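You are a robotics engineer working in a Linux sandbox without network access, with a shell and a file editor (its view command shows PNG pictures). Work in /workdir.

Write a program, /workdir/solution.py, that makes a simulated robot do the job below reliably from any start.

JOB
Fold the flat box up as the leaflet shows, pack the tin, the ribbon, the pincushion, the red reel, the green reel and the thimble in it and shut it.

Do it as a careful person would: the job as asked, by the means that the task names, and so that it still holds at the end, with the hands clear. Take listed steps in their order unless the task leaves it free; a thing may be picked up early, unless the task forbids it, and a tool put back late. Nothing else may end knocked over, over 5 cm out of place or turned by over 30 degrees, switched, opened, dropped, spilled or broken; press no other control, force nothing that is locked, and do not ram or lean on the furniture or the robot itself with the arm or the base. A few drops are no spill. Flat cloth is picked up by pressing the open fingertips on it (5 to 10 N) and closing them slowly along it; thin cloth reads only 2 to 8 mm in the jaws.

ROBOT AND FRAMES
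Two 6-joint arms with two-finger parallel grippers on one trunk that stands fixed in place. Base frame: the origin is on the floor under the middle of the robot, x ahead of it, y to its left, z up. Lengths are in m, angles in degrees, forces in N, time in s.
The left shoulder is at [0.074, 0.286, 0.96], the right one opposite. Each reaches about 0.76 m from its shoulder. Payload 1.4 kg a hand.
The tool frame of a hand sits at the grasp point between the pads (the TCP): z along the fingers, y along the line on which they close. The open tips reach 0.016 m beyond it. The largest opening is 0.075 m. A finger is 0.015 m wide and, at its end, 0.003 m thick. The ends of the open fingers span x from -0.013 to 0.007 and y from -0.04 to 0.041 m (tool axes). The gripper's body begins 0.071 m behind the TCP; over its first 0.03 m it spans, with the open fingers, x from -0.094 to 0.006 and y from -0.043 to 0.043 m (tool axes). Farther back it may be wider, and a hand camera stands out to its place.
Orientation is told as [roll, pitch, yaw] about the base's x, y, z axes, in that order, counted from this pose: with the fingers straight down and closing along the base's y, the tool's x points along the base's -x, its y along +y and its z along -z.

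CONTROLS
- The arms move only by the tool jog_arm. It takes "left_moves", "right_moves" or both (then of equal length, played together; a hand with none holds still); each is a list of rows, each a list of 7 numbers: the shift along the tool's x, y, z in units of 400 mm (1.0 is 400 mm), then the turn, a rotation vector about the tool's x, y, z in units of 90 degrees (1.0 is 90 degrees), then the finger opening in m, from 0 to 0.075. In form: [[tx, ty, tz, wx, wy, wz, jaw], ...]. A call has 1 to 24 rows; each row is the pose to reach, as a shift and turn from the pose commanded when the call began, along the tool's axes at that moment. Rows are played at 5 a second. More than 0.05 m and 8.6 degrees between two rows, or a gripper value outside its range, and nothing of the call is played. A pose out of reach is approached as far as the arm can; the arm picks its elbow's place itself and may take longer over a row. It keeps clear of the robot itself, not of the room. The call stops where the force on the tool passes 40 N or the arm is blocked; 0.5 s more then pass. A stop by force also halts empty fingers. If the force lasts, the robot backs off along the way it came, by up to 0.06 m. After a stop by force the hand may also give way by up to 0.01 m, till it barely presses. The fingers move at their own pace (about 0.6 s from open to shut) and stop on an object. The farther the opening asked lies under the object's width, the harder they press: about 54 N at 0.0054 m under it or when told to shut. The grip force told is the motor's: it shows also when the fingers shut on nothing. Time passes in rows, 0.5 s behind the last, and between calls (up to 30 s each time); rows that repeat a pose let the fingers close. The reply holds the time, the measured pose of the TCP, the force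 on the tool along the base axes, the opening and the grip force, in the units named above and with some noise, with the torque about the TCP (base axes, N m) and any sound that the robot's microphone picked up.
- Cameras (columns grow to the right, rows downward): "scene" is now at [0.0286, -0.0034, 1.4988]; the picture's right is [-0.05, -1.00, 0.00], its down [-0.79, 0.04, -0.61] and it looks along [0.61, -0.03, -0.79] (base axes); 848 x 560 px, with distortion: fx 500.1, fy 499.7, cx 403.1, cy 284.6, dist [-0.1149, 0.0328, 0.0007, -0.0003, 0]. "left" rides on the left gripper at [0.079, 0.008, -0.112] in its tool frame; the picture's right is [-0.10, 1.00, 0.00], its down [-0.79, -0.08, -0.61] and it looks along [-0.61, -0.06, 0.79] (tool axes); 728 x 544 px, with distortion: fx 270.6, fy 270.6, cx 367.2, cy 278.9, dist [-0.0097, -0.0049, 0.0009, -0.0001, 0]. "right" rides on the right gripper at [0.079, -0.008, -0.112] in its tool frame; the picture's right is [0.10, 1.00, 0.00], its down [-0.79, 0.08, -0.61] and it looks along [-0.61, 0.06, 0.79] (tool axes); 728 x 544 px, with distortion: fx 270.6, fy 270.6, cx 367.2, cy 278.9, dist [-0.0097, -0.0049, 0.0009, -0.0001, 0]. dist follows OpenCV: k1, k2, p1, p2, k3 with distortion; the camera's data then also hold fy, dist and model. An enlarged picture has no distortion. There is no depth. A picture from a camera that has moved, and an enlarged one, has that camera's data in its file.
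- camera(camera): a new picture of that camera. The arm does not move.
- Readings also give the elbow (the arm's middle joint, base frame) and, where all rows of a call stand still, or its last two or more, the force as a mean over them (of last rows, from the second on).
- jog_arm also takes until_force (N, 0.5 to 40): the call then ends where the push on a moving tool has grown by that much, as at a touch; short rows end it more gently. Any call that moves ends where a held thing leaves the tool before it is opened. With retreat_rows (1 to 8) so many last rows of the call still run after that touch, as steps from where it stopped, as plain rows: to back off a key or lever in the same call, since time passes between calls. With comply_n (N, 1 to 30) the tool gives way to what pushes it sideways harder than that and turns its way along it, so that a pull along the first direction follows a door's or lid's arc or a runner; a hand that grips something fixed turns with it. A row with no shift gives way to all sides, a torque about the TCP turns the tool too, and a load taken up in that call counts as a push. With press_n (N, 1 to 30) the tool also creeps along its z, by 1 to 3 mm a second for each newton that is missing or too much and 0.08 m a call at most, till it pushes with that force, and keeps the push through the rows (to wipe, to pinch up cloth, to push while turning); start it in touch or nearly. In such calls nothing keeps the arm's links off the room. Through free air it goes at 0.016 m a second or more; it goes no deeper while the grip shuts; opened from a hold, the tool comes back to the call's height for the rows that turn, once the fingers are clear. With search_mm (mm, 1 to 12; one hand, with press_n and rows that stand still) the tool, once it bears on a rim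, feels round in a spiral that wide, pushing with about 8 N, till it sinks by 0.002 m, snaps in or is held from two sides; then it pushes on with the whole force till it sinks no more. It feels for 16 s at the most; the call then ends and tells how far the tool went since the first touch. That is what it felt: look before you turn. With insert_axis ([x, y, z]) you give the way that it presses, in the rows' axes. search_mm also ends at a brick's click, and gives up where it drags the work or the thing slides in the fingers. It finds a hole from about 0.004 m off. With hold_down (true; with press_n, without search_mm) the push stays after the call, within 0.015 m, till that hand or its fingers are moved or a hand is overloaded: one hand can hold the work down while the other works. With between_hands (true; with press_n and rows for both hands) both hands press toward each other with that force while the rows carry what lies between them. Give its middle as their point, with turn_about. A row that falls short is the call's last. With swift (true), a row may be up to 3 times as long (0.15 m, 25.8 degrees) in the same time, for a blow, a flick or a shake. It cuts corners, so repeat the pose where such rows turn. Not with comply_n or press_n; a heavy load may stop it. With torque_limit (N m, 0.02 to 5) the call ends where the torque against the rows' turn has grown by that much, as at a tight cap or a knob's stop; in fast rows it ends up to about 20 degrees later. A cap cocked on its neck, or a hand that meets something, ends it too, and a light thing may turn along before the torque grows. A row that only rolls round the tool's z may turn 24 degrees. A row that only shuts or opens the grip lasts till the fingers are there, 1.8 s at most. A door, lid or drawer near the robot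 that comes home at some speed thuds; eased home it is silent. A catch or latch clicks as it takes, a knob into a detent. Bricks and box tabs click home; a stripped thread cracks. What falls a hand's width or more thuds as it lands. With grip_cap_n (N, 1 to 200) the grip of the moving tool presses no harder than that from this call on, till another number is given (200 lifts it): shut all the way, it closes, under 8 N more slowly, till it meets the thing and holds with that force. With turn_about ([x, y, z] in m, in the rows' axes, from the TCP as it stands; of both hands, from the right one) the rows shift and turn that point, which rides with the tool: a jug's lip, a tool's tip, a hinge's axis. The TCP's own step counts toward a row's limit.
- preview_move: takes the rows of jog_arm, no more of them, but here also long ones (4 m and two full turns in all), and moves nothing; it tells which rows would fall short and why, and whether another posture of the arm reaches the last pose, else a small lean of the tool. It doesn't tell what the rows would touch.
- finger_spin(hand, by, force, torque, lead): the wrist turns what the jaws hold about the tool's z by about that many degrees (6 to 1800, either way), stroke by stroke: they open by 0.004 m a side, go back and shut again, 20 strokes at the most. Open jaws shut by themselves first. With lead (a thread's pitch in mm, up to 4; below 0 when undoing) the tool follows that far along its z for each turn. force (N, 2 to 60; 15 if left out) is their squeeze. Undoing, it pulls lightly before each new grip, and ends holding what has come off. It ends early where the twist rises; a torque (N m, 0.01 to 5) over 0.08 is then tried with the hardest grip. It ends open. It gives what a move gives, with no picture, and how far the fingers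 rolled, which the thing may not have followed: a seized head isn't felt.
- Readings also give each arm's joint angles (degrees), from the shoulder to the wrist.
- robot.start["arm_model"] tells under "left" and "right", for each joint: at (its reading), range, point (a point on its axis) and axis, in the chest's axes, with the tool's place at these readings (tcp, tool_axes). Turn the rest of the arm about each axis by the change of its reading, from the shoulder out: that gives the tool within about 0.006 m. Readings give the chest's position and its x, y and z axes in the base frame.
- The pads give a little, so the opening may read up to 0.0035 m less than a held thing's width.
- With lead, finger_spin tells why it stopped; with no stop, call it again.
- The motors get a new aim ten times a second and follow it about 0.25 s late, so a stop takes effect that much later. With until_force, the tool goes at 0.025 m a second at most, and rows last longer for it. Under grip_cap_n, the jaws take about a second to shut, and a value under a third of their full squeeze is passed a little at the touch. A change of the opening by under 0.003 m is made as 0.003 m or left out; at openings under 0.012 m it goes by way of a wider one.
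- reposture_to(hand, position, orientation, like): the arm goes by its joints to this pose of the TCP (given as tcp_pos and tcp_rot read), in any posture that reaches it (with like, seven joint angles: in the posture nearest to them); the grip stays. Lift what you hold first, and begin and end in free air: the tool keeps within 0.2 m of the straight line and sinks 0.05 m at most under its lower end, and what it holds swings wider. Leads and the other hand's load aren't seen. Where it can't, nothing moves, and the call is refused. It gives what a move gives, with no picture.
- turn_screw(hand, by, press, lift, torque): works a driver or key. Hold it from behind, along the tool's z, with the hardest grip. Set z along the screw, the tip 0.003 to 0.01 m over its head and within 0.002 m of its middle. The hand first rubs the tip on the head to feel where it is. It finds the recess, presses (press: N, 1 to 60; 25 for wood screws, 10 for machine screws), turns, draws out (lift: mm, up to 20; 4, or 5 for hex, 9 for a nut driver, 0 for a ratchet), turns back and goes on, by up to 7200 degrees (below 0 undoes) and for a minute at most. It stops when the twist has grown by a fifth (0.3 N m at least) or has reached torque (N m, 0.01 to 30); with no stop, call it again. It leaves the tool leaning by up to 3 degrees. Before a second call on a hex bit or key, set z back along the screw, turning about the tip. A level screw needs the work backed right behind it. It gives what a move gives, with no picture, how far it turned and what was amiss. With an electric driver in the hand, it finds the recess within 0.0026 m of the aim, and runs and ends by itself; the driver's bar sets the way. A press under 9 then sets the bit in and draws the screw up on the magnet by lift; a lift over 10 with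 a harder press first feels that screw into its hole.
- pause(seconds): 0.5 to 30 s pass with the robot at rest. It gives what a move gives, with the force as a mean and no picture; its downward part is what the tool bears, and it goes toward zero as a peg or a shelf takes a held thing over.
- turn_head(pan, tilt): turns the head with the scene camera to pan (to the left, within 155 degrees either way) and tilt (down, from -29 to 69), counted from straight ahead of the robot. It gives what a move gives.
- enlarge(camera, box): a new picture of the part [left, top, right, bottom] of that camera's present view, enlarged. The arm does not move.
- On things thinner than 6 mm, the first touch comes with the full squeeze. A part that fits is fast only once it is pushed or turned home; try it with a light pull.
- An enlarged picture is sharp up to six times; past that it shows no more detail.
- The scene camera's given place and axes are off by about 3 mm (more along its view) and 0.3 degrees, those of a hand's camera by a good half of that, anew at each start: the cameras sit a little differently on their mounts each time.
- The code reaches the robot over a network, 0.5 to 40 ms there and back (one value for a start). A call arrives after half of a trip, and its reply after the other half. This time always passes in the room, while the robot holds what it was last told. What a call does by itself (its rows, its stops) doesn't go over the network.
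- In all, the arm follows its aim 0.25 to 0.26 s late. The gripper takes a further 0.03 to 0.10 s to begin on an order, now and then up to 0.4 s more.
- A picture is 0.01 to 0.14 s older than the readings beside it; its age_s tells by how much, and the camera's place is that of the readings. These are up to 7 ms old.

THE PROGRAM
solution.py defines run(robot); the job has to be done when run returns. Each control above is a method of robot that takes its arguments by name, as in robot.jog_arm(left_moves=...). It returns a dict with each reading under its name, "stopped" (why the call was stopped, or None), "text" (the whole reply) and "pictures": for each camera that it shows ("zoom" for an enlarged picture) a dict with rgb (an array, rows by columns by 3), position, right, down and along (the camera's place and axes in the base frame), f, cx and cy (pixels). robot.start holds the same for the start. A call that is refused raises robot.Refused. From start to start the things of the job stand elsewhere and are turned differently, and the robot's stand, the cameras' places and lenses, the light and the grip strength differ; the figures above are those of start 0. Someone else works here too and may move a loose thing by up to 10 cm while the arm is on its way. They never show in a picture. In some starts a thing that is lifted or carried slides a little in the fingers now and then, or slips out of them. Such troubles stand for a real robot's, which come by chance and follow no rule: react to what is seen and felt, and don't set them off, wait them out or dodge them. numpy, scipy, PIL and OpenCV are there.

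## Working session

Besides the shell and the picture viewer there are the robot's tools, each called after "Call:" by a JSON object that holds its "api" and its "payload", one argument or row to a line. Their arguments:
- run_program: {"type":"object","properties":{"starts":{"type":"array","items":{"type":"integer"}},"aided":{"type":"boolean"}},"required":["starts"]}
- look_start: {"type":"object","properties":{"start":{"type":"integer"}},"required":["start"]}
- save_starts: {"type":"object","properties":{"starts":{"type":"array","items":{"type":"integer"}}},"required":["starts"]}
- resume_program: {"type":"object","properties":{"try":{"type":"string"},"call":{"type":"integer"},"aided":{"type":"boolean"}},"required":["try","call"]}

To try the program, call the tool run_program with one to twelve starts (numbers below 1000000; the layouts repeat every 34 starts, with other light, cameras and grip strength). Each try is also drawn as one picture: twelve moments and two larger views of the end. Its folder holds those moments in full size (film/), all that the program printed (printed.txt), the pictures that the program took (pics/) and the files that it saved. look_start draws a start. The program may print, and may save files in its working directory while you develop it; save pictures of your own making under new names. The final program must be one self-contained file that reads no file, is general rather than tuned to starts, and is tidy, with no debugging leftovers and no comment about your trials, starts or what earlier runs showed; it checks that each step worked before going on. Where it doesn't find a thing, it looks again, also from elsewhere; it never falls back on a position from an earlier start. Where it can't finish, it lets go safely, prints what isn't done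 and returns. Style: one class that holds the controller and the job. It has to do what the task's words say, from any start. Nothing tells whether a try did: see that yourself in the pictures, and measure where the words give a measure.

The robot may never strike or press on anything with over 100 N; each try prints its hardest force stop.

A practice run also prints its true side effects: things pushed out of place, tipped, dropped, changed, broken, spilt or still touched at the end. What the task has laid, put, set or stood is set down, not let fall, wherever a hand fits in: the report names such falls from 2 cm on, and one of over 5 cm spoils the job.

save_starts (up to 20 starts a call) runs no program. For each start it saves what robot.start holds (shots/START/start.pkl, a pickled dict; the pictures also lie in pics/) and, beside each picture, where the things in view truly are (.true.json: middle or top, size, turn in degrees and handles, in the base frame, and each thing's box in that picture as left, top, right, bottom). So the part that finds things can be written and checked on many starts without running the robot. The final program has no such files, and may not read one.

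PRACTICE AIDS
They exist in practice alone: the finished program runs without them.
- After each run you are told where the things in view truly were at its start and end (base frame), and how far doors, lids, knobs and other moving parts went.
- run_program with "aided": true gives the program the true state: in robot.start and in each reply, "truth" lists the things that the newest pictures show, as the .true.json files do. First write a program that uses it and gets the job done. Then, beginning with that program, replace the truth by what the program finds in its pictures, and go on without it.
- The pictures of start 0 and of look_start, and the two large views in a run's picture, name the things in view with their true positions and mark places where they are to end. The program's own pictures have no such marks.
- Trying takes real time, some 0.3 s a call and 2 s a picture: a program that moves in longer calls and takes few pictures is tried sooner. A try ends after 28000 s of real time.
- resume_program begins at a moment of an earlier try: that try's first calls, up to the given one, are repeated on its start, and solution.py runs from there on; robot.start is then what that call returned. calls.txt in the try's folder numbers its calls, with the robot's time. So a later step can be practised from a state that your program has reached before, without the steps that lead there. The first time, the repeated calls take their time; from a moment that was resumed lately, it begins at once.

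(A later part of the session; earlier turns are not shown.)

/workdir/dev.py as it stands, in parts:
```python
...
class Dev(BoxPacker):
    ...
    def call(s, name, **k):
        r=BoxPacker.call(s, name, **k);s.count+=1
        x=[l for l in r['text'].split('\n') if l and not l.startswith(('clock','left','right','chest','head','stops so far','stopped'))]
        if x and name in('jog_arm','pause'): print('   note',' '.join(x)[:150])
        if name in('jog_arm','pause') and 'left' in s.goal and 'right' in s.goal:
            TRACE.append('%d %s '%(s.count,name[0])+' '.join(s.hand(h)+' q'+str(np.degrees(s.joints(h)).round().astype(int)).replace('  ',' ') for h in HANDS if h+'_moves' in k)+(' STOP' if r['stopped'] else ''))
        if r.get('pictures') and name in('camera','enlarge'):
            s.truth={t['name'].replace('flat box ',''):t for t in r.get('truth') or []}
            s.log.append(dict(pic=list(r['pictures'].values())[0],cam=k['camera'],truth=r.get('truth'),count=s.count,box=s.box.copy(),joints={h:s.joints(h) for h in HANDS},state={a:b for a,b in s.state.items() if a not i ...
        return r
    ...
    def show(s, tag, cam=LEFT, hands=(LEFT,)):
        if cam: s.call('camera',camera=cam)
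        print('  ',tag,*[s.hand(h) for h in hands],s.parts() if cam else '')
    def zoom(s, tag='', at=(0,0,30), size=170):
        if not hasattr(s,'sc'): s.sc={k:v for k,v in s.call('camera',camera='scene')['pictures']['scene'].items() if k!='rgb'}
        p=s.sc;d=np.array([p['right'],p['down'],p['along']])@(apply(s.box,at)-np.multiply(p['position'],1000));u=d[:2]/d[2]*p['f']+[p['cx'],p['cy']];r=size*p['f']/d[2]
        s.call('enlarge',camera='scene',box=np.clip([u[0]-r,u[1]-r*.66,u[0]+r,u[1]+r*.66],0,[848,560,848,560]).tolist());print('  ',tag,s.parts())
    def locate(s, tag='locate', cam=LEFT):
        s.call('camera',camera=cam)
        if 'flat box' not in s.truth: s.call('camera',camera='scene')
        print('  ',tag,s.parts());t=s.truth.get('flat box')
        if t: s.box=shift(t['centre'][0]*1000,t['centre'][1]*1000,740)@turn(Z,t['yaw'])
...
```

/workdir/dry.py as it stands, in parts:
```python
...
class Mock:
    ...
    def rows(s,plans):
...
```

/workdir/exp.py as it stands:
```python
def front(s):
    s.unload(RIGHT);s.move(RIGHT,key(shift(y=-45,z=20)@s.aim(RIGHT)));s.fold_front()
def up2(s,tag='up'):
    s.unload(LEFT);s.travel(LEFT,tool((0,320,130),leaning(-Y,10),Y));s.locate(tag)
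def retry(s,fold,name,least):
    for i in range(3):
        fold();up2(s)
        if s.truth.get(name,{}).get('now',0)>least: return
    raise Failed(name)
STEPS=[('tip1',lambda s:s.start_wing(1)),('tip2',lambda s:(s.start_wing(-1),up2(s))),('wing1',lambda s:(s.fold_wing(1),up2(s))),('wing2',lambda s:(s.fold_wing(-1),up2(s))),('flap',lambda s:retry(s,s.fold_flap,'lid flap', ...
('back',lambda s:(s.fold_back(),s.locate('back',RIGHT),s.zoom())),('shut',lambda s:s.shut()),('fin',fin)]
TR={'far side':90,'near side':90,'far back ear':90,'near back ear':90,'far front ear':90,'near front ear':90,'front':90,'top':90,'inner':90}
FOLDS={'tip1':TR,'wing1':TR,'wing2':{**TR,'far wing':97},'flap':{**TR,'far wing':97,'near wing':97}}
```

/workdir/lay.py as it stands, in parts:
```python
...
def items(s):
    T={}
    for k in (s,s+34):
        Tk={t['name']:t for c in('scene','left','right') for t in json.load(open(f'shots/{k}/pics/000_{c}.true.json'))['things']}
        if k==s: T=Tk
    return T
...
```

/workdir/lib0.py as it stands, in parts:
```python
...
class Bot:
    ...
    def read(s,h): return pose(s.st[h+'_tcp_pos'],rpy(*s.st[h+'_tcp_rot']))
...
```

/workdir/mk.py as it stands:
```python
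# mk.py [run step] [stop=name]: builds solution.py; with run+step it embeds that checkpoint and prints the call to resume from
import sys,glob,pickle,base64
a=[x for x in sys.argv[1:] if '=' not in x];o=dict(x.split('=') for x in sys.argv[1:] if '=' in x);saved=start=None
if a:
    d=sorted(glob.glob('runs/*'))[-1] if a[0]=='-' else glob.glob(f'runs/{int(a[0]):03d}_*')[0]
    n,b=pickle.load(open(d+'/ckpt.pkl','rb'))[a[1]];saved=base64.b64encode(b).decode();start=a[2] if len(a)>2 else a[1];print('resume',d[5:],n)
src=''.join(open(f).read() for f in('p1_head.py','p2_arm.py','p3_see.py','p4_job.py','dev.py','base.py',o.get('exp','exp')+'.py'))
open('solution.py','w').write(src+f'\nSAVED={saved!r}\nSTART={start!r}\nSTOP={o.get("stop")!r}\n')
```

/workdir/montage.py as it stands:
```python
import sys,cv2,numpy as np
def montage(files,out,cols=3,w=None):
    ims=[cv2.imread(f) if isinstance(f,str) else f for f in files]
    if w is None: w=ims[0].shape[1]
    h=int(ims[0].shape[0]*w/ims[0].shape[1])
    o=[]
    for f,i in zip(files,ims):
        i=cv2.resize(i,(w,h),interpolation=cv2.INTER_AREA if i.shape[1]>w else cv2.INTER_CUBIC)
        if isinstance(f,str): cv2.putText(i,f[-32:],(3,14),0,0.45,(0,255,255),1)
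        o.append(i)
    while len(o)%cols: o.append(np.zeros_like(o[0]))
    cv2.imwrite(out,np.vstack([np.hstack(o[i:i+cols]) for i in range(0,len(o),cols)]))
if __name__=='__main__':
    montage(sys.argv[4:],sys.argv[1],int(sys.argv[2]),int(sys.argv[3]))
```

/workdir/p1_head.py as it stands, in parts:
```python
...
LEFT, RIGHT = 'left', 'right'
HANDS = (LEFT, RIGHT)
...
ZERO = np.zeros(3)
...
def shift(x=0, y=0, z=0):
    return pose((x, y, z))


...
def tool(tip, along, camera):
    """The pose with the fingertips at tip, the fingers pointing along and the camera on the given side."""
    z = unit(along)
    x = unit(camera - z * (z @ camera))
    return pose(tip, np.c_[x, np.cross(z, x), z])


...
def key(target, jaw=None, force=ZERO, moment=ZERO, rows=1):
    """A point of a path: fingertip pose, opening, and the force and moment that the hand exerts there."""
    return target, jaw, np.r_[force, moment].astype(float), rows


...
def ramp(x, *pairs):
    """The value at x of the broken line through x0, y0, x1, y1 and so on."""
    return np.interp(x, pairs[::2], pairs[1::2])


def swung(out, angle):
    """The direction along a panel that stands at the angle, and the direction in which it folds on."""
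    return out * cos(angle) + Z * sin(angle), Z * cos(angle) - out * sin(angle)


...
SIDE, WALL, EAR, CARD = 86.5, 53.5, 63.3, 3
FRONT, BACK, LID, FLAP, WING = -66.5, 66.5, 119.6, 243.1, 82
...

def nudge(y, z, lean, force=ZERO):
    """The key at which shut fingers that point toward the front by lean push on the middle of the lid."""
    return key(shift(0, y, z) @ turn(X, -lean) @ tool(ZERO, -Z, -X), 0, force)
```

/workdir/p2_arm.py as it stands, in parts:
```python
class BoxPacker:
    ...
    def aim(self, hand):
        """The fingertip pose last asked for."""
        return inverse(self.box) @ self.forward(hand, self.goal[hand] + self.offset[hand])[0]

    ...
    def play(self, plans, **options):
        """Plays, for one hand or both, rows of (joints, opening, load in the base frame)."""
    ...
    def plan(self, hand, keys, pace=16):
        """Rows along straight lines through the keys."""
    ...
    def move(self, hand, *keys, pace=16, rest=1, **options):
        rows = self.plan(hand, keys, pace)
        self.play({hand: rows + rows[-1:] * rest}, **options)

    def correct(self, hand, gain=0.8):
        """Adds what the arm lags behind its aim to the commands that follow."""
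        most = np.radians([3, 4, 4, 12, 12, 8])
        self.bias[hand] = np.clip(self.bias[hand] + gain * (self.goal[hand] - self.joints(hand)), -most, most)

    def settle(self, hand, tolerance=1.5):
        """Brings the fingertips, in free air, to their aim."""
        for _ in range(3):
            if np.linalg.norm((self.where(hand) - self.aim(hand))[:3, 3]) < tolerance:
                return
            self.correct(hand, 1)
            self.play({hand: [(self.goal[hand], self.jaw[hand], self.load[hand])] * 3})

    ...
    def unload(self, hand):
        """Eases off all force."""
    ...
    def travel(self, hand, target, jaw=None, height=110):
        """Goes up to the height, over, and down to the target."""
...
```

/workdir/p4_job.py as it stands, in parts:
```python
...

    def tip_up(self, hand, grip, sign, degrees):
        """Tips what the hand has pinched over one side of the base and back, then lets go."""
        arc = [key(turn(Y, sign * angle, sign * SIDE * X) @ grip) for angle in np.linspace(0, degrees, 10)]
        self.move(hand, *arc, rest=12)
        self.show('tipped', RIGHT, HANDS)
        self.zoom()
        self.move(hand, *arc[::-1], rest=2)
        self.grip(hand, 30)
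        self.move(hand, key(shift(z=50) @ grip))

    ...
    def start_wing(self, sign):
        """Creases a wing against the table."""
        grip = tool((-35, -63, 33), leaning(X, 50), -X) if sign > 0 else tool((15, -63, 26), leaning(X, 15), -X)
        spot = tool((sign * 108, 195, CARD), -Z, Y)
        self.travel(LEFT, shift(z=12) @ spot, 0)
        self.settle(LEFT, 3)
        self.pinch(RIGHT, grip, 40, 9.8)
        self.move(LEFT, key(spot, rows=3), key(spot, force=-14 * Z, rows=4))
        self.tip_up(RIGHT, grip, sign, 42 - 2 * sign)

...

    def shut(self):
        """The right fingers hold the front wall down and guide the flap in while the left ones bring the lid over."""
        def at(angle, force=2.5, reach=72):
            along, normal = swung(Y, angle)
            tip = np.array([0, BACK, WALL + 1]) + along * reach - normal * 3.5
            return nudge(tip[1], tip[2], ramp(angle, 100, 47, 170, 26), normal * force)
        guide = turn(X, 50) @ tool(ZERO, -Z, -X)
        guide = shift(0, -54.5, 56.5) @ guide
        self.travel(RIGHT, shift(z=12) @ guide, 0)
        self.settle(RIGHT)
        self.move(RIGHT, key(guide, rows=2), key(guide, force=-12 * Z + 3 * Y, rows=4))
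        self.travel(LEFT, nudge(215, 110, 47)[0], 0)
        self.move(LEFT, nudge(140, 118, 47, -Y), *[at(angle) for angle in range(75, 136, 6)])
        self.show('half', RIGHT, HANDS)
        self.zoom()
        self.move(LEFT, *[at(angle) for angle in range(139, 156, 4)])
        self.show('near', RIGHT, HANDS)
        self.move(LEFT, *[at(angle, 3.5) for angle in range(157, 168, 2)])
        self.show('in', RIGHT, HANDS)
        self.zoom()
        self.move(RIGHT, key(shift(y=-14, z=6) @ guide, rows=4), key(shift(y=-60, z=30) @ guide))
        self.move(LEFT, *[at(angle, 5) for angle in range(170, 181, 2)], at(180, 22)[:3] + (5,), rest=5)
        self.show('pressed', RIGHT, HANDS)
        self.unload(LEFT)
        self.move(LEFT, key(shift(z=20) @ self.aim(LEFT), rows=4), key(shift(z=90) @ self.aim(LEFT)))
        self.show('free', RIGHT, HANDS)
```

Call:
{"api": "resume_program", "payload": {
  "try": "047_start19",
  "call": 359,
  "aided": true
}}

```text
start 19: the program ran to its end; ended at 678 s after 287 calls; force stops 0; side effects: none; picture: runs/050_start19/film.png
truly, at the start (base frame, m): flat box middle [0.356, 0.097, 0.741], turned -3.0 degrees; tin middle [0.455, -0.147, 0.75], turned -59.0 degrees; flat box inside top [0.356, 0.099, 0.743], turned -3.0 degrees; ribbon middle [0.536, -0.123, 0.75], turned -149.0 degrees; pincushion middle [0.611, -0.041, 0.754], turned -13.0 degrees; red reel middle [0.578, -0.215, 0.755], turned -128.0 degrees; green reel middle [0.695, -0.074, 0.755], turned -25.0 degrees; thimble middle [0.322, -0.168, 0.751], turned -140.0 degrees; flat box left side middle [0.243, 0.103, 0.741], turned to -0.0 degrees (shut 90.0, open 0.0); flat box back wall middle [0.361, 0.19, 0.741], turned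 to -0.0 degrees (shut 90.0, open 0.0); flat box left back ear middle [0.249, 0.196, 0.741], turned to 0.0 degrees (shut 90.0, open 0.0); flat box front wall middle [0.351, 0.004, 0.741], turned to -0.0 degrees (shut 90.0, open 0.0); flat box left front ear middle [0.238, 0.011, 0.741], turned to -0.0 degrees (shut 90.0, open 0.0); flat box wall top middle [0.349, -0.026, 0.741], turned to -0.0 degrees (shut 90.0, open 0.0); flat box right side middle [0.469, 0.091, 0.741], turned to -0.0 degrees (shut 90.0, open 0.0); flat box inner wall middle [0.347, -0.055, 0.741], turned to -0.0 degrees (shut 90.0, open 0.0)
truly, at the end (base frame, m): flat box middle [0.429, 0.124, 0.741], turned 0.0 degrees; tin middle [0.455, -0.147, 0.75], turned -59.0 degrees; flat box inside top [0.429, 0.126, 0.743], turned 0.0 degrees; ribbon middle [0.536, -0.123, 0.75], turned -149.0 degrees; pincushion middle [0.611, -0.041, 0.754], turned -13.0 degrees; red reel middle [0.578, -0.215, 0.755], turned -128.0 degrees; green reel middle [0.695, -0.074, 0.755], turned -25.0 degrees; thimble middle [0.322, -0.168, 0.751], turned -140.0 degrees; flat box left lid wing middle [0.349, 0.191, 0.841], turned to 95.8 degrees (shut 90.0, open 0.0); flat box lid middle [0.429, 0.21, 0.842], turned to 53.1 degrees (shut 90.0, open 0.0); flat box lid flap middle [0.429, 0.189, 0.923], turned to 2.9 degrees (shut 90.0, open 0.0); flat box left back ear middle [0.373, 0.188, 0.767], turned to 89.5 degrees (shut 90.0, open 0.0); flat box back wall middle [0.429, 0.208, 0.762], turned to 50.8 degrees (shut 90.0, open 0.0); flat box right lid wing middle [0.509, 0.19, 0.841], turned to 97.2 degrees (shut 90.0, open 0.0); flat box right back ear middle [0.486, 0.188, 0.768], turned to 88.6 degrees (shut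 90.0, open 0.0); taped thread box middle [0.06, 0.846, 0.917], turned 0.0 degrees
truly, parts that move: flat box left side turns from 90 (shut) to 0 (open) degrees: -0 at the start, -0 to 91.4 on the way, 91.3 at the end; flat box back wall turns from 90 (shut) to 0 (open) degrees: -0 at the start, -0 to 90.5 on the way, 50.8 at the end; flat box left back ear turns from 90 (shut) to 0 (open) degrees: 0 at the start, 0 to 90.5 on the way, 89.5 at the end; flat box front wall turns from 90 (shut) to 0 (open) degrees: -0 at the start, -0 to 90.4 on the way, 89.5 at the end; flat box left front ear turns from 90 (shut) to 0 (open) degrees: -0 at the start, -0 to 90 on the way, 89.6 at the end; flat box wall top turns from 90 (shut) to 0 (open) degrees: -0 at the start, -0 to 83.8 on the way, 83.8 at the end; flat box right side turns from 90 (shut) to 0 (open) degrees: -0 at the start, -0 to 88.8 on the way, 88.8 at the end; flat box inner wall turns from 90 (shut) to 0 (open) degrees: -0 at the start, -0 to 100.3 on the way, 95.4 at the end
 fw=90 llw=42 wt=80 rfe=90 lfe=90 rs=89 box(-24,9,61 y0 t43)
   up wt=80 iw=99 fw=90 rfe=90 lfe=90 rs=89 ls=91 rbe=90 box(1,9,2 y1 t0)
# wing1 431 t464
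   over l(37,202,14.7) e(-2,-1,-3) w29.1 f(3,0,1) rlw=165 llw=8 lbe=90 rbe=90 ls=91 box(0,1,2 y-1 t0)
   up llw=8 lbe=90 rlw=98 rbe=90 ls=91 box(0,1,2 y-1 t0)
# wing2 468 t503
   over l(-39,204,15.8) e(-1,1,-2) w29.1 f(-3,-1,2) llw=163 rlw=98 rbe=89 lbe=90 rs=89 box(0,0,2 y0 t0)
   up rlw=98 rbe=89 lbe=90 llw=96 rs=89 box(0,0,2 y0 t0)
# flap 505 t542
   lift l(-11,215,40.6) e(-1,-23,11) w50.2 f(5,2,-2) llw=96 lf=11 lbe=90 rlw=98 rbe=89 ls=91 box(1,0,2 y0 t0)
   lifted l(-10,252,44.6) e(-0,-6,12) w50.2 f(-5,-2,0) lf=11 llw=96 lbe=90 rlw=98 rbe=89 ls=91 box(1,0,2 y0 t0)
   over l(8,198,5.4) e(-0,0,-1) w31.0 f(-1,0,8) lf=172 llw=96 rlw=98 lbe=90 rbe=89 ls=91 box(0,0,2 y0 t0)
   up llw=96 lbe=90 lf=102 rlw=98 rbe=89 ls=91 box(0,0,2 y0 t0)
# back 570 t605
   under l(-2,220,35.0) e(-2,6,-7) w0.0 f(4,6,-2) r(-9,-70,24.4) e(1,-4,2) w8.6 f(4,4,0) iw=100 fw=90 wt=80 lf=102 lfe=90 l=4 rfe=90 ls=91 box(3,2,11 y0 t8)
   back l(-4,67,51.4) e(-4,-2,5) w0.0 f(0,8,5) r(-15,-70,19.4) e(-5,-7,-3) w8.6 f(-1,-3,15) iw=100 fw=90 wt=81 bw=90 lfe=90 lbe=90 rfe=90 box(4,-2,1 y0 t0)
   back wt=80 lf=102 iw=99 fw=90 lfe=90 rfe=90 llw=96 ls=91 box(9,4,1 y0 t0)
    wt=80 lf=102 iw=99 fw=90 lfe=90 llw=96 ls=91 rlw=98 box(0,0,1 y0 t0)
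# shut 604 t640
   half l(-2,18,104.1) e(-2,-0,-4) w0.0 f(3,2,2) r(-6,-58,48.4) e(-6,-3,-8) w0.0 f(0,-2,9) wt=81 l=45 iw=98 fw=90 lf=102 lfe=90 llw=96 rlw=98 bw=90 ls=91 box(0,0,2 y0 t0)
    wt=81 l=45 iw=98 fw=90 lf=102 lfe=90 llw=96 rlw=98 bw=90 ls=91 box(0,0,2 y0 t0)
   near l(-2,4,85.0) e(-2,2,-3) w0.0 f(-1,4,6) r(-6,-58,48.3) e(-6,-3,-8) w0.0 f(-1,-2,9) wt=81 l=64 lf=102 iw=98 fw=90 lfe=90 llw=96 bw=90 rlw=98 lbe=90 box(0,0,1 y0 t0)
   in l(-2,4,84.0) e(-2,7,10) w0.0 f(-5,5,10) r(-6,-58,48.0) e(-6,-3,-9) w0.0 f(-0,-2,8) wt=84 l=64 lf=102 iw=96 fw=90 lfe=90 llw=96 bw=90 rlw=98 lbe=90 box(0,0,1 y0 t0)
    wt=84 l=64 lf=102 iw=96 fw=90 lfe=90 llw=96 bw=90 rlw=98 lbe=90 box(0,0,1 y0 t0)
   pressed l(-2,-3,47.3) e(-2,2,-11) w0.0 f(1,1,23) r(2,-113,99.1) e(2,1,13) w0.0 f(4,1,-2) l=96 lf=-72 wt=84 bw=88 iw=95 llw=96 fw=89 lbe=90 ls=91 box(2,-8,1 y0 t0)
   free l(-1,-6,146.2) e(-1,-0,-2) w0.0 f(1,0,-2) r(1,-113,99.9) e(1,1,13) w0.0 f(5,2,-2) lf=3 wt=84 l=77 fw=90 iw=95 lfe=90 llw=96 rlw=97 bw=86 box(1,-10,1 y0 t0)
# fin 639 t670
    llw=96 l=53 lf=3 lbe=90 bw=51 rlw=97 rbe=89 box(1,-11,1 y0 t0)
# end 646 t678
```

```bash
cd /workdir && head -12 runs/050_start19/printed.txt; cat v.py; ls runs/050_start19/pics | tr '\n' ' '
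```

```text
# tip1 359 t392
   tipped l(106,194,0.5) e(-2,-1,-3) w0.0 f(-0,0,18) r(23,-68,106.9) e(8,-5,3) w9.0 f(-5,-5,-6) lfe=90 rlw=35 iw=100 fw=90 wt=81 ls=91 l=6 rfe=90 box(19,7,61 y-1 t37)
    lfe=90 rlw=35 iw=100 fw=90 wt=81 ls=91 l=6 rfe=90 box(19,7,61 y-1 t37)
# tip2 392 t424
   tipped l(-109,194,3.4) e(-1,-1,0) w0.0 f(-1,-1,20) r(-31,-61,93.2) e(1,2,4) w8.6 f(1,2,2) iw=100 fw=90 llw=42 wt=80 rfe=90 lfe=90 rs=89 box(-24,9,61 y0 t43)
    iw=100 fw=90 llw=42 wt=80 rfe=90 lfe=90 rs=89 box(-24,9,61 y0 t43)
   up wt=80 iw=99 fw=90 rfe=90 lfe=90 rs=89 ls=91 rbe=90 box(1,9,2 y1 t0)
# wing1 431 t464
   over l(37,202,14.7) e(-2,-1,-3) w29.1 f(3,0,1) rlw=165 llw=8 lbe=90 rbe=90 ls=91 box(0,1,2 y-1 t0)
   up llw=8 lbe=90 rlw=98 rbe=90 ls=91 box(0,1,2 y-1 t0)
# wing2 468 t503
   over l(-39,204,15.8) e(-1,1,-2) w29.1 f(-3,-1,2) llw=163 rlw=98 rbe=89 lbe=90 rs=89 box(0,0,2 y0 t0)
import sys,glob,cv2,numpy as np
from montage import montage
# v.py run cols width idx... (index into the pictures taken)
d=sorted(glob.glob('runs/*'))[-1] if sys.argv[1]=='-' else glob.glob(f'runs/{int(sys.argv[1]):03d}_*')[0]
F=[f for f in sorted(glob.glob(d+'/pics/*.png')) if '/000_' not in f];print(d,len(F))
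I=[int(a) for a in sys.argv[4:]] or range(len(F));O=[]
for i in I:
    im=cv2.imread(F[i]);im=np.clip(255*(im/255.)**.75*1.1,0,255).astype(np.uint8)
    if im.shape[:2]!=(565,848): im=cv2.resize(im[:int(im.shape[1]*565/848)],(848,565))
    cv2.putText(im,f'{i} '+F[i].split('/')[-1][:-4],(5,25),0,.9,(0,255,255),2);O.append(im)
montage(O,'tmp/m1.png',int(sys.argv[2]),int(sys.argv[3]))
408_right.json 408_right.png 434_right.json 434_right.png 435_scene.json 435_scene.png 436_zoom.json 436_zoom.png 470_right.json 470_right.png 471_zoom.json 471_zoom.png 483_left.json 483_left.png 514_left.json 514_left.png 521_left.json 521_left.png 552_left.json 552_left.png 559_left.json 559_left.png 591_left.json 591_left.png 596_left.json 596_left.png 619_left.json 619_left.png 626_left.json 626_left.png 644_right.json 644_right.png 651_right.json 651_right.png 660_right.json 660_right.png 661_zoom.json 661_zoom.png 679_right.json 679_right.png 680_zoom.json 680_zoom.png 683_right.json 683_right.png 686_right.json 686_right.png 687_zoom.json 687_zoom.png 692_right.json 692_right.png 697_right.json 697_right.png 704_zoom.json 704_zoom.png 
```

```bash
cd /workdir && python3 v.py - 3 1500 17 19 20 21 22 23 25
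```

```text
runs/050_start19 27
```

View /workdir/tmp/m1.png

```text
read_image /workdir/tmp/m1.png failed: ret.returncode=1, ret.stderr=b'convert: the picture is 4500x2997 pixels; each side may be at most 4096\n'
```

```bash
cd /workdir && python3 v.py - 3 520 17 19 20 21 22 23
```

```text
runs/050_start19 27
```

View /workdir/tmp/m1.png

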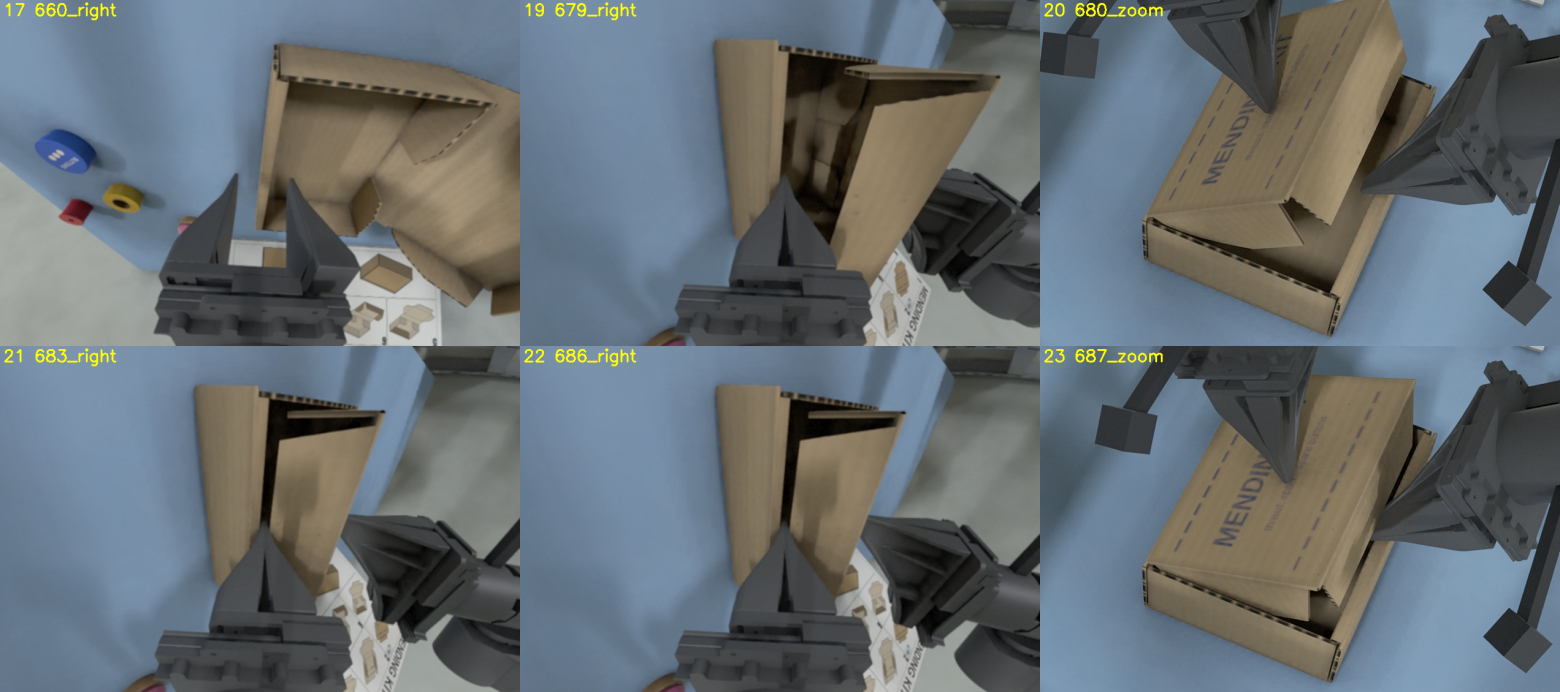

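```bash
cd /workdir && python3 - <<'E'
s=open('p4_job.py').read()
i=s.index('    def shut(self):')
s=s[:i]+'''    def shut(self):
        """The left fingers bring the lid over; the right ones first hold the front wall down, then bend the flap in."""
        hinge = np.array([0, BACK, WALL + 1])

        def on_lid(angle, force=2.5, forward=0):
            along, normal = swung(Y, angle)
            tip = hinge + along * 72 - normal * 3.5
            return nudge(tip[1], tip[2], ramp(angle, 100, 47, 170, 26), normal * force - Y * forward)

        def on_flap(angle, force=2.5, clear=0):
            along, normal = swung(Y, angle + 108)
            tip = hinge + swung(Y, angle)[0] * (FLAP - LID) + along * ramp(angle, 150, 24, 166, 19) - normal * (3.5 + clear)
            return nudge(tip[1], tip[2], -50, normal * force)
        self.travel(RIGHT, nudge(-58, 70, -50)[0], 0)
        self.settle(RIGHT)
        self.move(RIGHT, nudge(-58, 57, -50, rows=2), nudge(-58, 57, -50, -10 * Z + 2 * Y, rows=4))
        self.travel(LEFT, nudge(215, 110, 47)[0], 0)
        self.move(LEFT, nudge(140, 118, 47, -Y), *[on_lid(angle) for angle in range(75, 142, 6)])
        self.show('half', RIGHT, HANDS)
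        self.move(RIGHT, nudge(-64, 66, -50, rows=4), nudge(-80, 95, -50), on_flap(141, 0, 16))
        self.settle(RIGHT, 2.5)
        angles = [141, 141, 141, 141, *range(143, 168, 2)]
        pushes = [ramp(i, 0, 0, 4, 2.5) for i in range(len(angles))]
        self.together([on_lid(angle, ramp(angle, 141, 2.5, 167, 3.5), push) for angle, push in zip(angles, pushes)],
                      [on_flap(angle, push, 10 - 4 * push) for angle, push in zip(angles, pushes)])
        self.show('in', RIGHT, HANDS)
        self.zoom()
        self.together([on_lid(167, 3.5, 2)], [nudge(-85, 78, -50, rows=4)])
        self.move(LEFT, *[on_lid(angle, 4, 2) for angle in range(170, 181, 2)], rest=3)
        self.show('down', RIGHT, HANDS)
        self.move(LEFT, nudge(-40, 58, 26, -4 * Z - 2 * Y, 4), nudge(-40, 58, 26, -22 * Z - 4 * Y, 5), rest=8)
        self.show('pressed', RIGHT, HANDS)
        self.unload(LEFT)
        self.move(LEFT, key(shift(z=20) @ self.aim(LEFT), rows=4), key(shift(z=90) @ self.aim(LEFT)))
        self.show('free', RIGHT, HANDS)
'''
open('p4_job.py','w').write(s)
s=open('p1_head.py').read()
s=s.replace("def nudge(y, z, lean, force=ZERO):","def nudge(y, z, lean, force=ZERO, rows=1):").replace("tool(ZERO, -Z, -X), 0, force)","tool(ZERO, -Z, -X), 0, force, rows=rows)")
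open('p1_head.py','w').write(s)
s=open('p2_arm.py').read()
s=s.replace('''    def correct(self''','''    def together(self, left, right, rest=2):
        """Moves both hands through their keys, which lie so close that each takes the rows it asks for."""
        plans = {hand: self.plan(hand, keys, 48) for hand, keys in zip(HANDS, (left, right))}
        self.play({hand: rows + rows[-1:] * rest for hand, rows in plans.items()})

    def correct(self''')
open('p2_arm.py','w').write(s)
E
python3 mk.py 50 shut && python3 dry.py
```

```text
resume 050_start19 604
  shut     cmd 10/617:together<shut slip 12/631 cplate 108/604 hands 35/631 low 77/604/l far 525/610 !!
  fin      cmd 24/634:travel<park slip 18/634 cplate 96/634 hands 48/634 low 102/634/r far 513/636 
```

```bash
cd /workdir && python3 dry.py @618 @632 | awk 'NR%2==1' | head -24
```

```text
618 1 [37, 39, 34] [(2, 8), (1, 8)]
618 3 [18, 27, 25] [(1, 8), (1, 8)]
618 5 [11, 20, 20] [(1, 8), (1, 8)]
618 7 [15, 19, 23] [(0, 8), (1, 8)]
618 9 [14, 18, 23] [(0, 8), (1, 8)]
618 11 [13, 16, 22] [(0, 8), (1, 8)]
618 13 [11, 15, 21] [(0, 8), (1, 8)]
618 15 [10, 15, 21] [(0, 8), (1, 8)]
618 17 [10, 14, 20] [(0, 8), (0, 8)]
618 19 [10, 14, 20] [(0, 8), (0, 8)]
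632 2 [18, 13, 21] [(0, 8), (0, 8)]
632 4 [17, 13, 20] [(0, 8), (0, 8)]
632 6 [26, 26, 21] [(0, 9), (0, 9)]
632 8 [43, 43, 35] [(0, 10), (0, 10)]
632 10 [51, 53, 44] [(0, 10), (0, 10)]
  fin      cmd 24/634:travel<park slip 18/634 cplate 96/634 hands 48/634 low 102/634/r far 513/636 
```

```bash
cd /workdir && python3 - <<'E'
s=open('p4_job.py').read()
s=s.replace("tip = hinge + along * 72 - normal * 3.5","tip = hinge + along * ramp(angle, 100, 72, 135, 56) - normal * 3.5")
s=s.replace("ramp(angle, 141, 2.5, 167, 3.5), push)","ramp(angle, 141, 3, 167, 4), push)").replace("[on_lid(167, 3.5, 2)], [nudge(-85, 78, -50, rows=4)]","[on_lid(167, 4, 2)], [nudge(-125, 85, -50, rows=6)]")
open('p4_job.py','w').write(s)
E
python3 mk.py 50 shut && python3 dry.py
```

```text
resume 050_start19 604
  shut     cmd 25/617 slip 30/617 cplate 108/604 hands 59/617 low 77/604/l far 525/610 
  fin      cmd 62/634 slip 59/634 cplate 96/634 hands 83/634 low 109/634/r far 513/636 
```

Call:
{"api": "resume_program", "payload": {
  "try": "050_start19",
  "call": 604,
  "aided": true
}}

```text
start 19: the program ran to its end; ended at 688 s after 49 calls; force stops 0; side effects: none; picture: runs/051_start19/film.png
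truly, at the start (base frame, m): flat box middle [0.356, 0.097, 0.741], turned -3.0 degrees; tin middle [0.455, -0.147, 0.75], turned -59.0 degrees; flat box inside top [0.356, 0.099, 0.743], turned -3.0 degrees; ribbon middle [0.536, -0.123, 0.75], turned -149.0 degrees; pincushion middle [0.611, -0.041, 0.754], turned -13.0 degrees; red reel middle [0.578, -0.215, 0.755], turned -128.0 degrees; green reel middle [0.695, -0.074, 0.755], turned -25.0 degrees; thimble middle [0.322, -0.168, 0.751], turned -140.0 degrees; flat box left side middle [0.243, 0.103, 0.741], turned to -0.0 degrees (shut 90.0, open 0.0); flat box back wall middle [0.361, 0.19, 0.741], turned to -0.0 degrees (shut 90.0, open 0.0); flat box left back ear middle [0.249, 0.196, 0.741], turned to 0.0 degrees (shut 90.0, open 0.0); flat box front wall middle [0.351, 0.004, 0.741], turned to -0.0 degrees (shut 90.0, open 0.0); flat box left front ear middle [0.238, 0.011, 0.741], turned to -0.0 degrees (shut 90.0, open 0.0); flat box wall top middle [0.349, -0.026, 0.741], turned to -0.0 degrees (shut 90.0, open 0.0); flat box right side middle [0.469, 0.091, 0.741], turned to -0.0 degrees (shut 90.0, open 0.0); flat box inner wall middle [0.347, -0.055, 0.741], turned to -0.0 degrees (shut 90.0, open 0.0)
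truly, at the end (base frame, m): flat box middle [0.435, 0.057, 0.742], turned 0.0 degrees; tin middle [0.455, -0.147, 0.75], turned -59.0 degrees; flat box inside top [0.435, 0.058, 0.743], turned 0.0 degrees; ribbon middle [0.536, -0.123, 0.75], turned -149.0 degrees; pincushion middle [0.611, -0.041, 0.754], turned -13.0 degrees; red reel middle [0.578, -0.215, 0.755], turned -128.0 degrees; green reel middle [0.695, -0.074, 0.755], turned -25.0 degrees; thimble middle [0.322, -0.168, 0.751], turned -140.0 degrees; flat box left lid wing middle [0.333, 0.143, 0.846], turned to -2.6 degrees (shut 90.0, open 0.0); flat box lid middle [0.435, 0.143, 0.843], turned to 51.9 degrees (shut 90.0, open 0.0); taped thread box middle [0.06, 0.846, 0.917], turned 0.0 degrees; taped thread box middle [0.06, 0.846, 0.954], turned 2.0 degrees; flat box left front ear middle [0.377, -0.007, 0.768], turned to 89.6 degrees (shut 90.0, open 0.0); flat box wall top middle [0.435, -0.007, 0.795], turned to 78.8 degrees (shut 90.0, open 0.0); flat box front wall middle [0.435, -0.01, 0.768], turned to 89.6 degrees (shut 90.0, open 0.0); flat box back wall middle [0.435, 0.14, 0.762], turned to 51.1 degrees (shut 90.0, open 0.0)
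truly, parts that move: flat box left side turns from 90 (shut) to 0 (open) degrees: -0 at the start, -0 to 91.4 on the way, 90.8 at the end; flat box back wall turns from 90 (shut) to 0 (open) degrees: -0 at the start, -0 to 90.5 on the way, 51.1 at the end; flat box left back ear turns from 90 (shut) to 0 (open) degrees: 0 at the start, 0 to 90.7 on the way, 90.1 at the end; flat box front wall turns from 90 (shut) to 0 (open) degrees: -0 at the start, -0 to 90.4 on the way, 89.6 at the end; flat box left front ear turns from 90 (shut) to 0 (open) degrees: -0 at the start, -0 to 90 on the way, 89.6 at the end; flat box wall top turns from 90 (shut) to 0 (open) degrees: -0 at the start, -0 to 81.1 on the way, 78.8 at the end; flat box right side turns from 90 (shut) to 0 (open) degrees: -0 at the start, -0 to 88.8 on the way, 88.8 at the end; flat box inner wall turns from 90 (shut) to 0 (open) degrees: -0 at the start, -0 to 102.8 on the way, 100.3 at the end
# shut 604 t640
   half l(-4,20,91.1) e(-4,-5,-1) w0.0 f(2,1,4) r(-10,-62,51.8) e(-10,-4,-5) w0.0 f(0,-2,8) wt=79 l=53 iw=100 fw=90 lf=102 lfe=90 rfe=90 bw=90 box(6,2,1 y0 t0)
   in l(-4,9,69.1) e(-4,-4,-1) w0.0 f(-6,4,5) r(-3,-55,62.5) e(-3,1,-1) w0.0 f(-0,-1,2) lf=129 l=76 wt=79 iw=100 fw=90 lfe=90 bw=90 rfe=90 box(7,1,1 y0 t0)
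    lf=129 l=76 wt=79 iw=100 fw=90 lfe=90 bw=90 rfe=90 box(7,1,1 y0 t0)
   down l(-4,6,59.9) e(-4,-5,2) w0.0 f(-0,2,7) r(0,-127,79.1) e(0,-2,-6) w0.0 f(4,2,-2) l=84 wt=79 bw=90 lf=102 lbe=90 fw=90 iw=100 ls=91 box(7,-2,1 y-1 t0)
   pressed l(-3,-41,52.2) e(-3,-1,-6) w0.0 f(-0,4,20) r(-0,-127,79.3) e(-0,-2,-6) w0.0 f(5,3,-2) l=90 wt=79 lf=102 fw=90 iw=100 bw=90 lbe=91 lfe=90 box(8,-49,1 y-1 t0)
   free l(-1,-41,147.1) e(-1,-1,-1) w0.0 f(0,0,-1) r(-0,-127,79.5) e(-0,-2,-5) w0.0 f(5,2,-1) wt=79 lf=102 l=56 iw=100 fw=90 lfe=90 rfe=90 llw=-3 box(6,-78,2 y0 t0)
# fin 646 t680
    llw=-3 l=52 lfe=90 wt=79 fw=90 bw=51 box(7,-78,2 y0 t0)
# end 653 t688
```

```bash
cd /workdir && python3 v.py - 3 520 0 2 3 4 5 6; python3 - <<'E'
import pickle
L=pickle.load(open('runs/051_start19/log.pkl','rb'))
for l in L:
    print(l['count'],l['state'].get('heard'),[(t['name'],t.get('now')) for t in l['truth'] if 'wing' in t['name']])
print([ {k:v for k,v in t.items()} for t in L[-1]['truth'] if 'goal' in t['name'] or 'inside' in t['name']][:2])
E
```

```text
runs/051_start19 8
621 click, click []
632 click, click []
633 click, click []
638 click, click []
641 click, click []
646 click, click [('flat box left lid wing', -2.6)]
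653 click, click [('flat box left lid wing', -2.6)]
[{'name': 'flat box inside', 'top': [0.435, 0.058, 0.743], 'size': [0.146, 0.096], 'yaw': 0.0}]
```

View /workdir/tmp/m1.png

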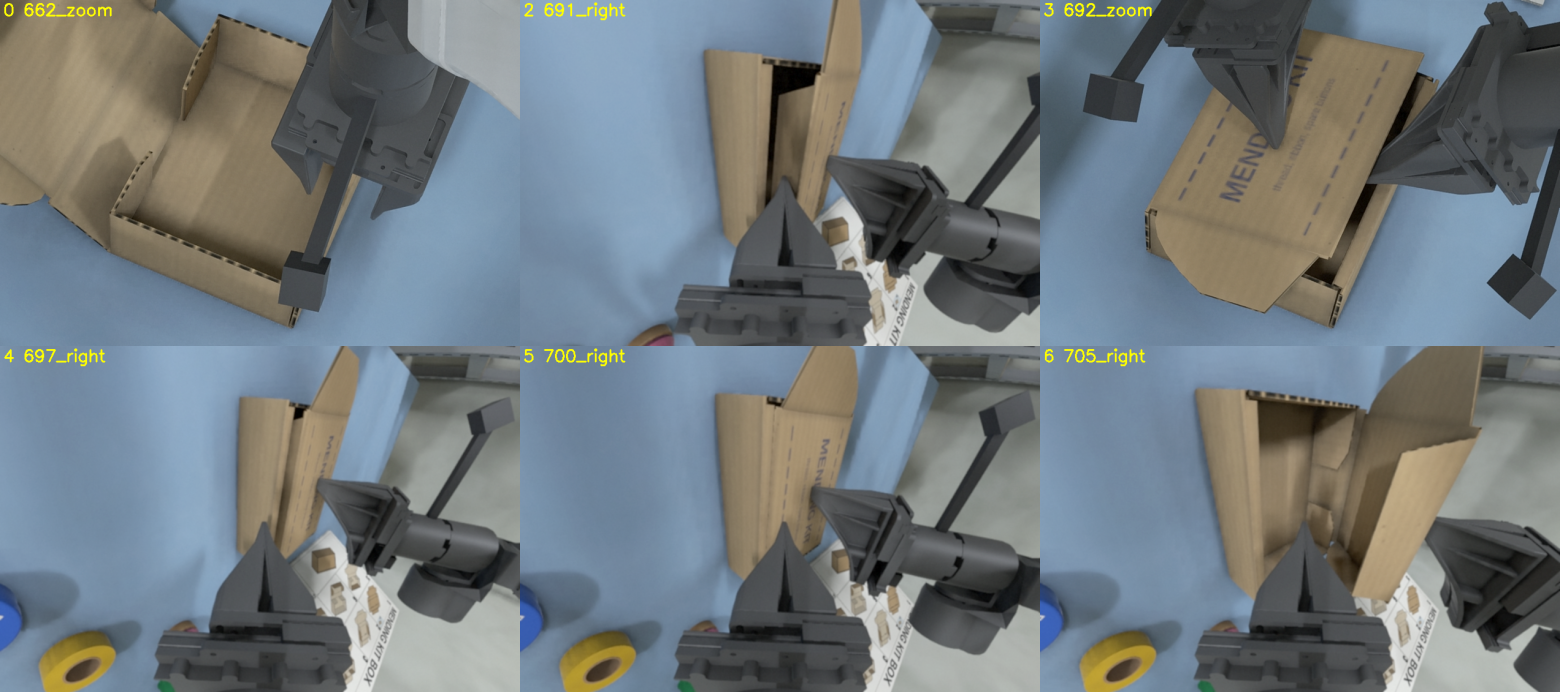

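```bash
cd /workdir && python3 - <<'E'
s=open('p4_job.py').read()
s=s.replace('''    def tip_up(self, hand, grip, sign, degrees):
        """Tips what the hand has pinched over one side of the base and back, then lets go."""''','''    def tip_up(self, hand, holder, grip, sign, degrees):
        """Tips what the hand has pinched over one side of the base, where the holder keeps a panel flat."""''')
s=s.replace('''        self.zoom()
        self.move(hand, *arc[::-1], rest=2)
''','''        self.move(hand, *arc[:-4:-1], rest=0)
        self.move(holder, key(self.aim(holder), rows=3), key(shift(20 * sign, 0, 45) @ self.aim(holder)), rest=0)
        self.move(hand, *arc[-4::-1], rest=2)
''')
s=s.replace("self.tip_up(RIGHT, grip, sign, 42 - 2 * sign)","self.tip_up(RIGHT, LEFT, grip, sign, 44 - 3 * sign)")
i=s.index("        self.together([on_lid(167, 4, 2)]")
s=s[:i]+'''        self.together([on_lid(167, 4, 2)], [nudge(-125, 85, -50, rows=6)])
        self.move(LEFT, *[on_lid(angle, 4 + (angle - 170) / 2, 2) for angle in range(170, 181, 2)], rest=3)
        self.show('down', RIGHT, HANDS)
        self.move(RIGHT, nudge(-80, 90, -40), nudge(-48, 72, -35), nudge(-48, 58, -35, rows=3), nudge(-48, 58, -35, -24 * Z, 5), rest=8)
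        self.show('pressed', RIGHT, HANDS)
        self.unload(LEFT)
        self.move(LEFT, key(shift(z=20) @ self.aim(LEFT), rows=4), key(shift(y=60, z=90) @ self.aim(LEFT)))
        self.show('left off', RIGHT, HANDS)
        self.unload(RIGHT)
        self.move(RIGHT, key(shift(z=15) @ self.aim(RIGHT), rows=4), key(shift(y=-60, z=60) @ self.aim(RIGHT)))
        self.show('free', RIGHT, HANDS)
'''
open('p4_job.py','w').write(s)
s=open('dev.py').read()
s=s.replace("        x=[l for l in r['text']","        if r.get('heard'): print('   heard',r['heard'],s.count)\n        x=[l for l in r['text']")
open('dev.py','w').write(s)
s=open('exp.py').read()
s=s.replace("('tip1',lambda s:s.start_wing(1))","('tip1',lambda s:(s.start_wing(1),s.locate()))")
open('exp.py','w').write(s)
E
python3 mk.py 47 trials tip1 && python3 dry.py
```

```text
resume 047_start19 359
FAILED the right hand cannot reach [419.  58. 832.] in tip1 376
```

```bash
cd /workdir && sed -i 's/sign, 44 - 3 \* sign)/sign, 43.5 - 3.5 * sign)/' p4_job.py && python3 mk.py 47 trials tip1 && python3 dry.py
```

```text
resume 047_start19 359
  tip1     cmd 77/371 slip 76/378 cplate 40/363 hands 95/371 low 30/365/r far 607/378 card -3/367/r:grip<pinch 
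  tip2     cmd 65/392 slip 64/392 cplate 41/392 hands 81/392 low 55/400/r far 591/388 card 1/396/r:grip<pinch 
  wing1    cmd 70/437 slip 32/437 cplate 46/423 hands 39/437 low 26/423/r far 622/427 card 20/423/r 
  wing2    cmd 65/455 slip 18/483 cplate 56/453 hands 42/475 low 26/453/r far 469/487 card 6/461/r:hold<fold_wing 
  flap     cmd 57/531 slip -8/531 cplate 42/505 hands 23/531 low 26/499/r far 539/541 card 6/491/r:unload<travel 
  back     cmd 55/566 slip 64/549 cplate 58/547 hands 80/549 low 26/547/r far 530/571 card -3/553/r:grip<pinch 
  shut     cmd 25/596 slip 24/608 cplate 108/583 hands 48/605 low 81/587/r far 525/589 card 23/605/r 
  fin      cmd 153/618 slip 151/618 cplate 97/618 hands 170/618 low 164/618/r far 503/620 card 105/618/r 
```

Call:
{"api": "resume_program", "payload": {
  "try": "047_start19",
  "call": 359,
  "aided": true
}}

```text
start 19: the program ran to its end; ended at 633 s after 240 calls; force stops 1, the hardest at 40 N; side effects: kit box front is still touched; kit box inner is still touched; picture: runs/052_start19/film.png
truly, at the start (base frame, m): flat box middle [0.356, 0.097, 0.741], turned -3.0 degrees; tin middle [0.455, -0.147, 0.75], turned -59.0 degrees; flat box inside top [0.356, 0.099, 0.743], turned -3.0 degrees; ribbon middle [0.536, -0.123, 0.75], turned -149.0 degrees; pincushion middle [0.611, -0.041, 0.754], turned -13.0 degrees; red reel middle [0.578, -0.215, 0.755], turned -128.0 degrees; green reel middle [0.695, -0.074, 0.755], turned -25.0 degrees; thimble middle [0.322, -0.168, 0.751], turned -140.0 degrees; flat box left side middle [0.243, 0.103, 0.741], turned to -0.0 degrees (shut 90.0, open 0.0); flat box back wall middle [0.361, 0.19, 0.741], turned to -0.0 degrees (shut 90.0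, open 0.0); flat box left back ear middle [0.249, 0.196, 0.741], turned to 0.0 degrees (shut 90.0, open 0.0); flat box front wall middle [0.351, 0.004, 0.741], turned to -0.0 degrees (shut 90.0, open 0.0); flat box left front ear middle [0.238, 0.011, 0.741], turned to -0.0 degrees (shut 90.0, open 0.0); flat box wall top middle [0.349, -0.026, 0.741], turned to -0.0 degrees (shut 90.0, open 0.0); flat box right side middle [0.469, 0.091, 0.741], turned to -0.0 degrees (shut 90.0, open 0.0); flat box inner wall middle [0.347, -0.055, 0.741], turned to -0.0 degrees (shut 90.0, open 0.0)
truly, at the end (base frame, m): flat box middle [0.414, 0.137, 0.75], turned 0.0 degrees; tin middle [0.455, -0.147, 0.75], turned -59.0 degrees; flat box inside top [0.414, 0.139, 0.752], turned 0.0 degrees; ribbon middle [0.536, -0.123, 0.75], turned -149.0 degrees; pincushion middle [0.611, -0.041, 0.754], turned -13.0 degrees; red reel middle [0.578, -0.215, 0.755], turned -128.0 degrees; green reel middle [0.695, -0.074, 0.755], turned -25.0 degrees; thimble middle [0.322, -0.168, 0.751], turned -140.0 degrees; flat box inner wall middle [0.414, 0.074, 0.77], turned to 100.1 degrees (shut 90.0, open 0.0); flat box front wall middle [0.414, 0.068, 0.768], turned to 89.7 degrees (shut 90.0, open 0.0); flat box wall top middle [0.414, 0.067, 0.795], turned to 80.3 degrees (shut 90.0, open 0.0); flat box left front ear middle [0.358, 0.071, 0.767], turned to 89.6 degrees (shut 90.0, open 0.0); flat box lid flap middle [0.414, 0.371, 0.802], turned to 102.3 degrees (shut 90.0, open 0.0); flat box lid middle [0.414, 0.317, 0.774], turned to 0.0 degrees (shut 90.0, open 0.0); flat box left side middle [0.328, 0.134, 0.777], turned to 91.4 degrees (shut 90.0, open 0.0); flat box left lid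 wing middle [0.334, 0.318, 0.793], turned to 95.5 degrees (shut 90.0, open 0.0)
truly, parts that move: flat box left side turns from 90 (shut) to 0 (open) degrees: -0 at the start, -0 to 91.4 on the way, 91.4 at the end; flat box back wall turns from 90 (shut) to 0 (open) degrees: -0 at the start, -0.1 to -0 on the way, -0 at the end; flat box left back ear turns from 90 (shut) to 0 (open) degrees: 0 at the start, 0 to 89.7 on the way, 89.5 at the end; flat box front wall turns from 90 (shut) to 0 (open) degrees: -0 at the start, -0 to 90 on the way, 89.7 at the end; flat box left front ear turns from 90 (shut) to 0 (open) degrees: -0 at the start, -0 to 89.6 on the way, 89.6 at the end; flat box wall top turns from 90 (shut) to 0 (open) degrees: -0 at the start, -0 to 81.2 on the way, 80.3 at the end; flat box right side turns from 90 (shut) to 0 (open) degrees: -0 at the start, -0 to 88.9 on the way, 88.8 at the end; flat box inner wall turns from 90 (shut) to 0 (open) degrees: -0 at the start, -0 to 100.3 on the way, 100.1 at the end
# tip1 359 t392
   tipped l(108,194,0.6) e(0,-1,-2) w0.0 f(1,0,17) r(26,-66,102.2) e(11,-3,-1) w8.6 f(-4,-5,-3) rlw=35 lfe=90 iw=99 fw=90 wt=81 ls=91 rfe=90 l=3 box(17,10,58 y-1 t38)
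   locate wt=80 lfe=90 iw=99 fw=90 rlw=17 ls=91 lbe=90 rs=89 box(-2,3,2 y1 t0)
# tip2 397 t428
   tipped l(-111,192,3.8) e(-3,-3,1) w0.0 f(-2,-1,19) r(-39,-64,97.3) e(-3,-1,5) w8.6 f(1,4,0) iw=100 fw=90 llw=46 wt=80 lfe=90 l=2 rs=89 ls=91 box(-31,7,66 y0 t47)
   up wt=80 iw=99 fw=90 lfe=90 rs=89 ls=91 rbe=90 box(-3,7,2 y-1 t0)
# wing1 441 t471
   over l(37,203,14.2) e(-1,-0,-4) w29.1 f(4,1,2) rlw=163 llw=24 lbe=90 rbe=90 ls=91 box(0,0,2 y0 t0)
   up llw=24 lbe=90 rlw=96 rbe=90 ls=91 box(0,0,2 y0 t0)
# wing2 476 t509
   over l(-42,204,14.5) e(-3,1,-4) w31.4 f(-4,-0,4) llw=162 rlw=96 rbe=88 lbe=90 rs=89 box(1,0,2 y0 t0)
   up rlw=96 rbe=88 lbe=90 llw=96 rs=89 box(1,0,2 y0 t0)
# flap 519 t552
   lift l(-12,231,38.2) e(-2,-6,9) w50.6 f(5,5,-1) lf=72 llw=96 lbe=90 rlw=96 rbe=88 ls=91 box(0,1,2 y0 t0)
   lifted l(-9,251,39.6) e(1,-7,7) w50.2 f(-4,-2,0) lf=35 llw=96 lbe=90 rlw=96 rbe=88 ls=91 box(0,1,2 y0 t0)
   over l(4,208,3.6) e(-4,10,-3) w29.8 f(-2,4,9) lf=172 llw=96 rlw=96 lbe=90 rbe=88 ls=91 box(0,1,2 y0 t0)
   up llw=96 lbe=90 lf=102 rlw=96 rbe=88 ls=91 box(0,1,2 y0 t0)
# back 582 t614
   restate l(-4,254,6.0) e(0,0,-0) w0.0 f(-5,-4,2)
FAILED the arm was stopped: stopped in row 4 (left hand): the force on the tool passed its limit at 40 N (the readings are from after the stop); the commanded pose is now the me
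596 j r(-11,-67,23.1) e(-1,-0,1) w8.6 f(3,4,1) q[47 51 76 32 95 43]
598 j l(-4,254,6.0) e(-4,40,-36) w0.0 f(-5,-4,2) q[-29 69 63 77 50 -43] STOP
```

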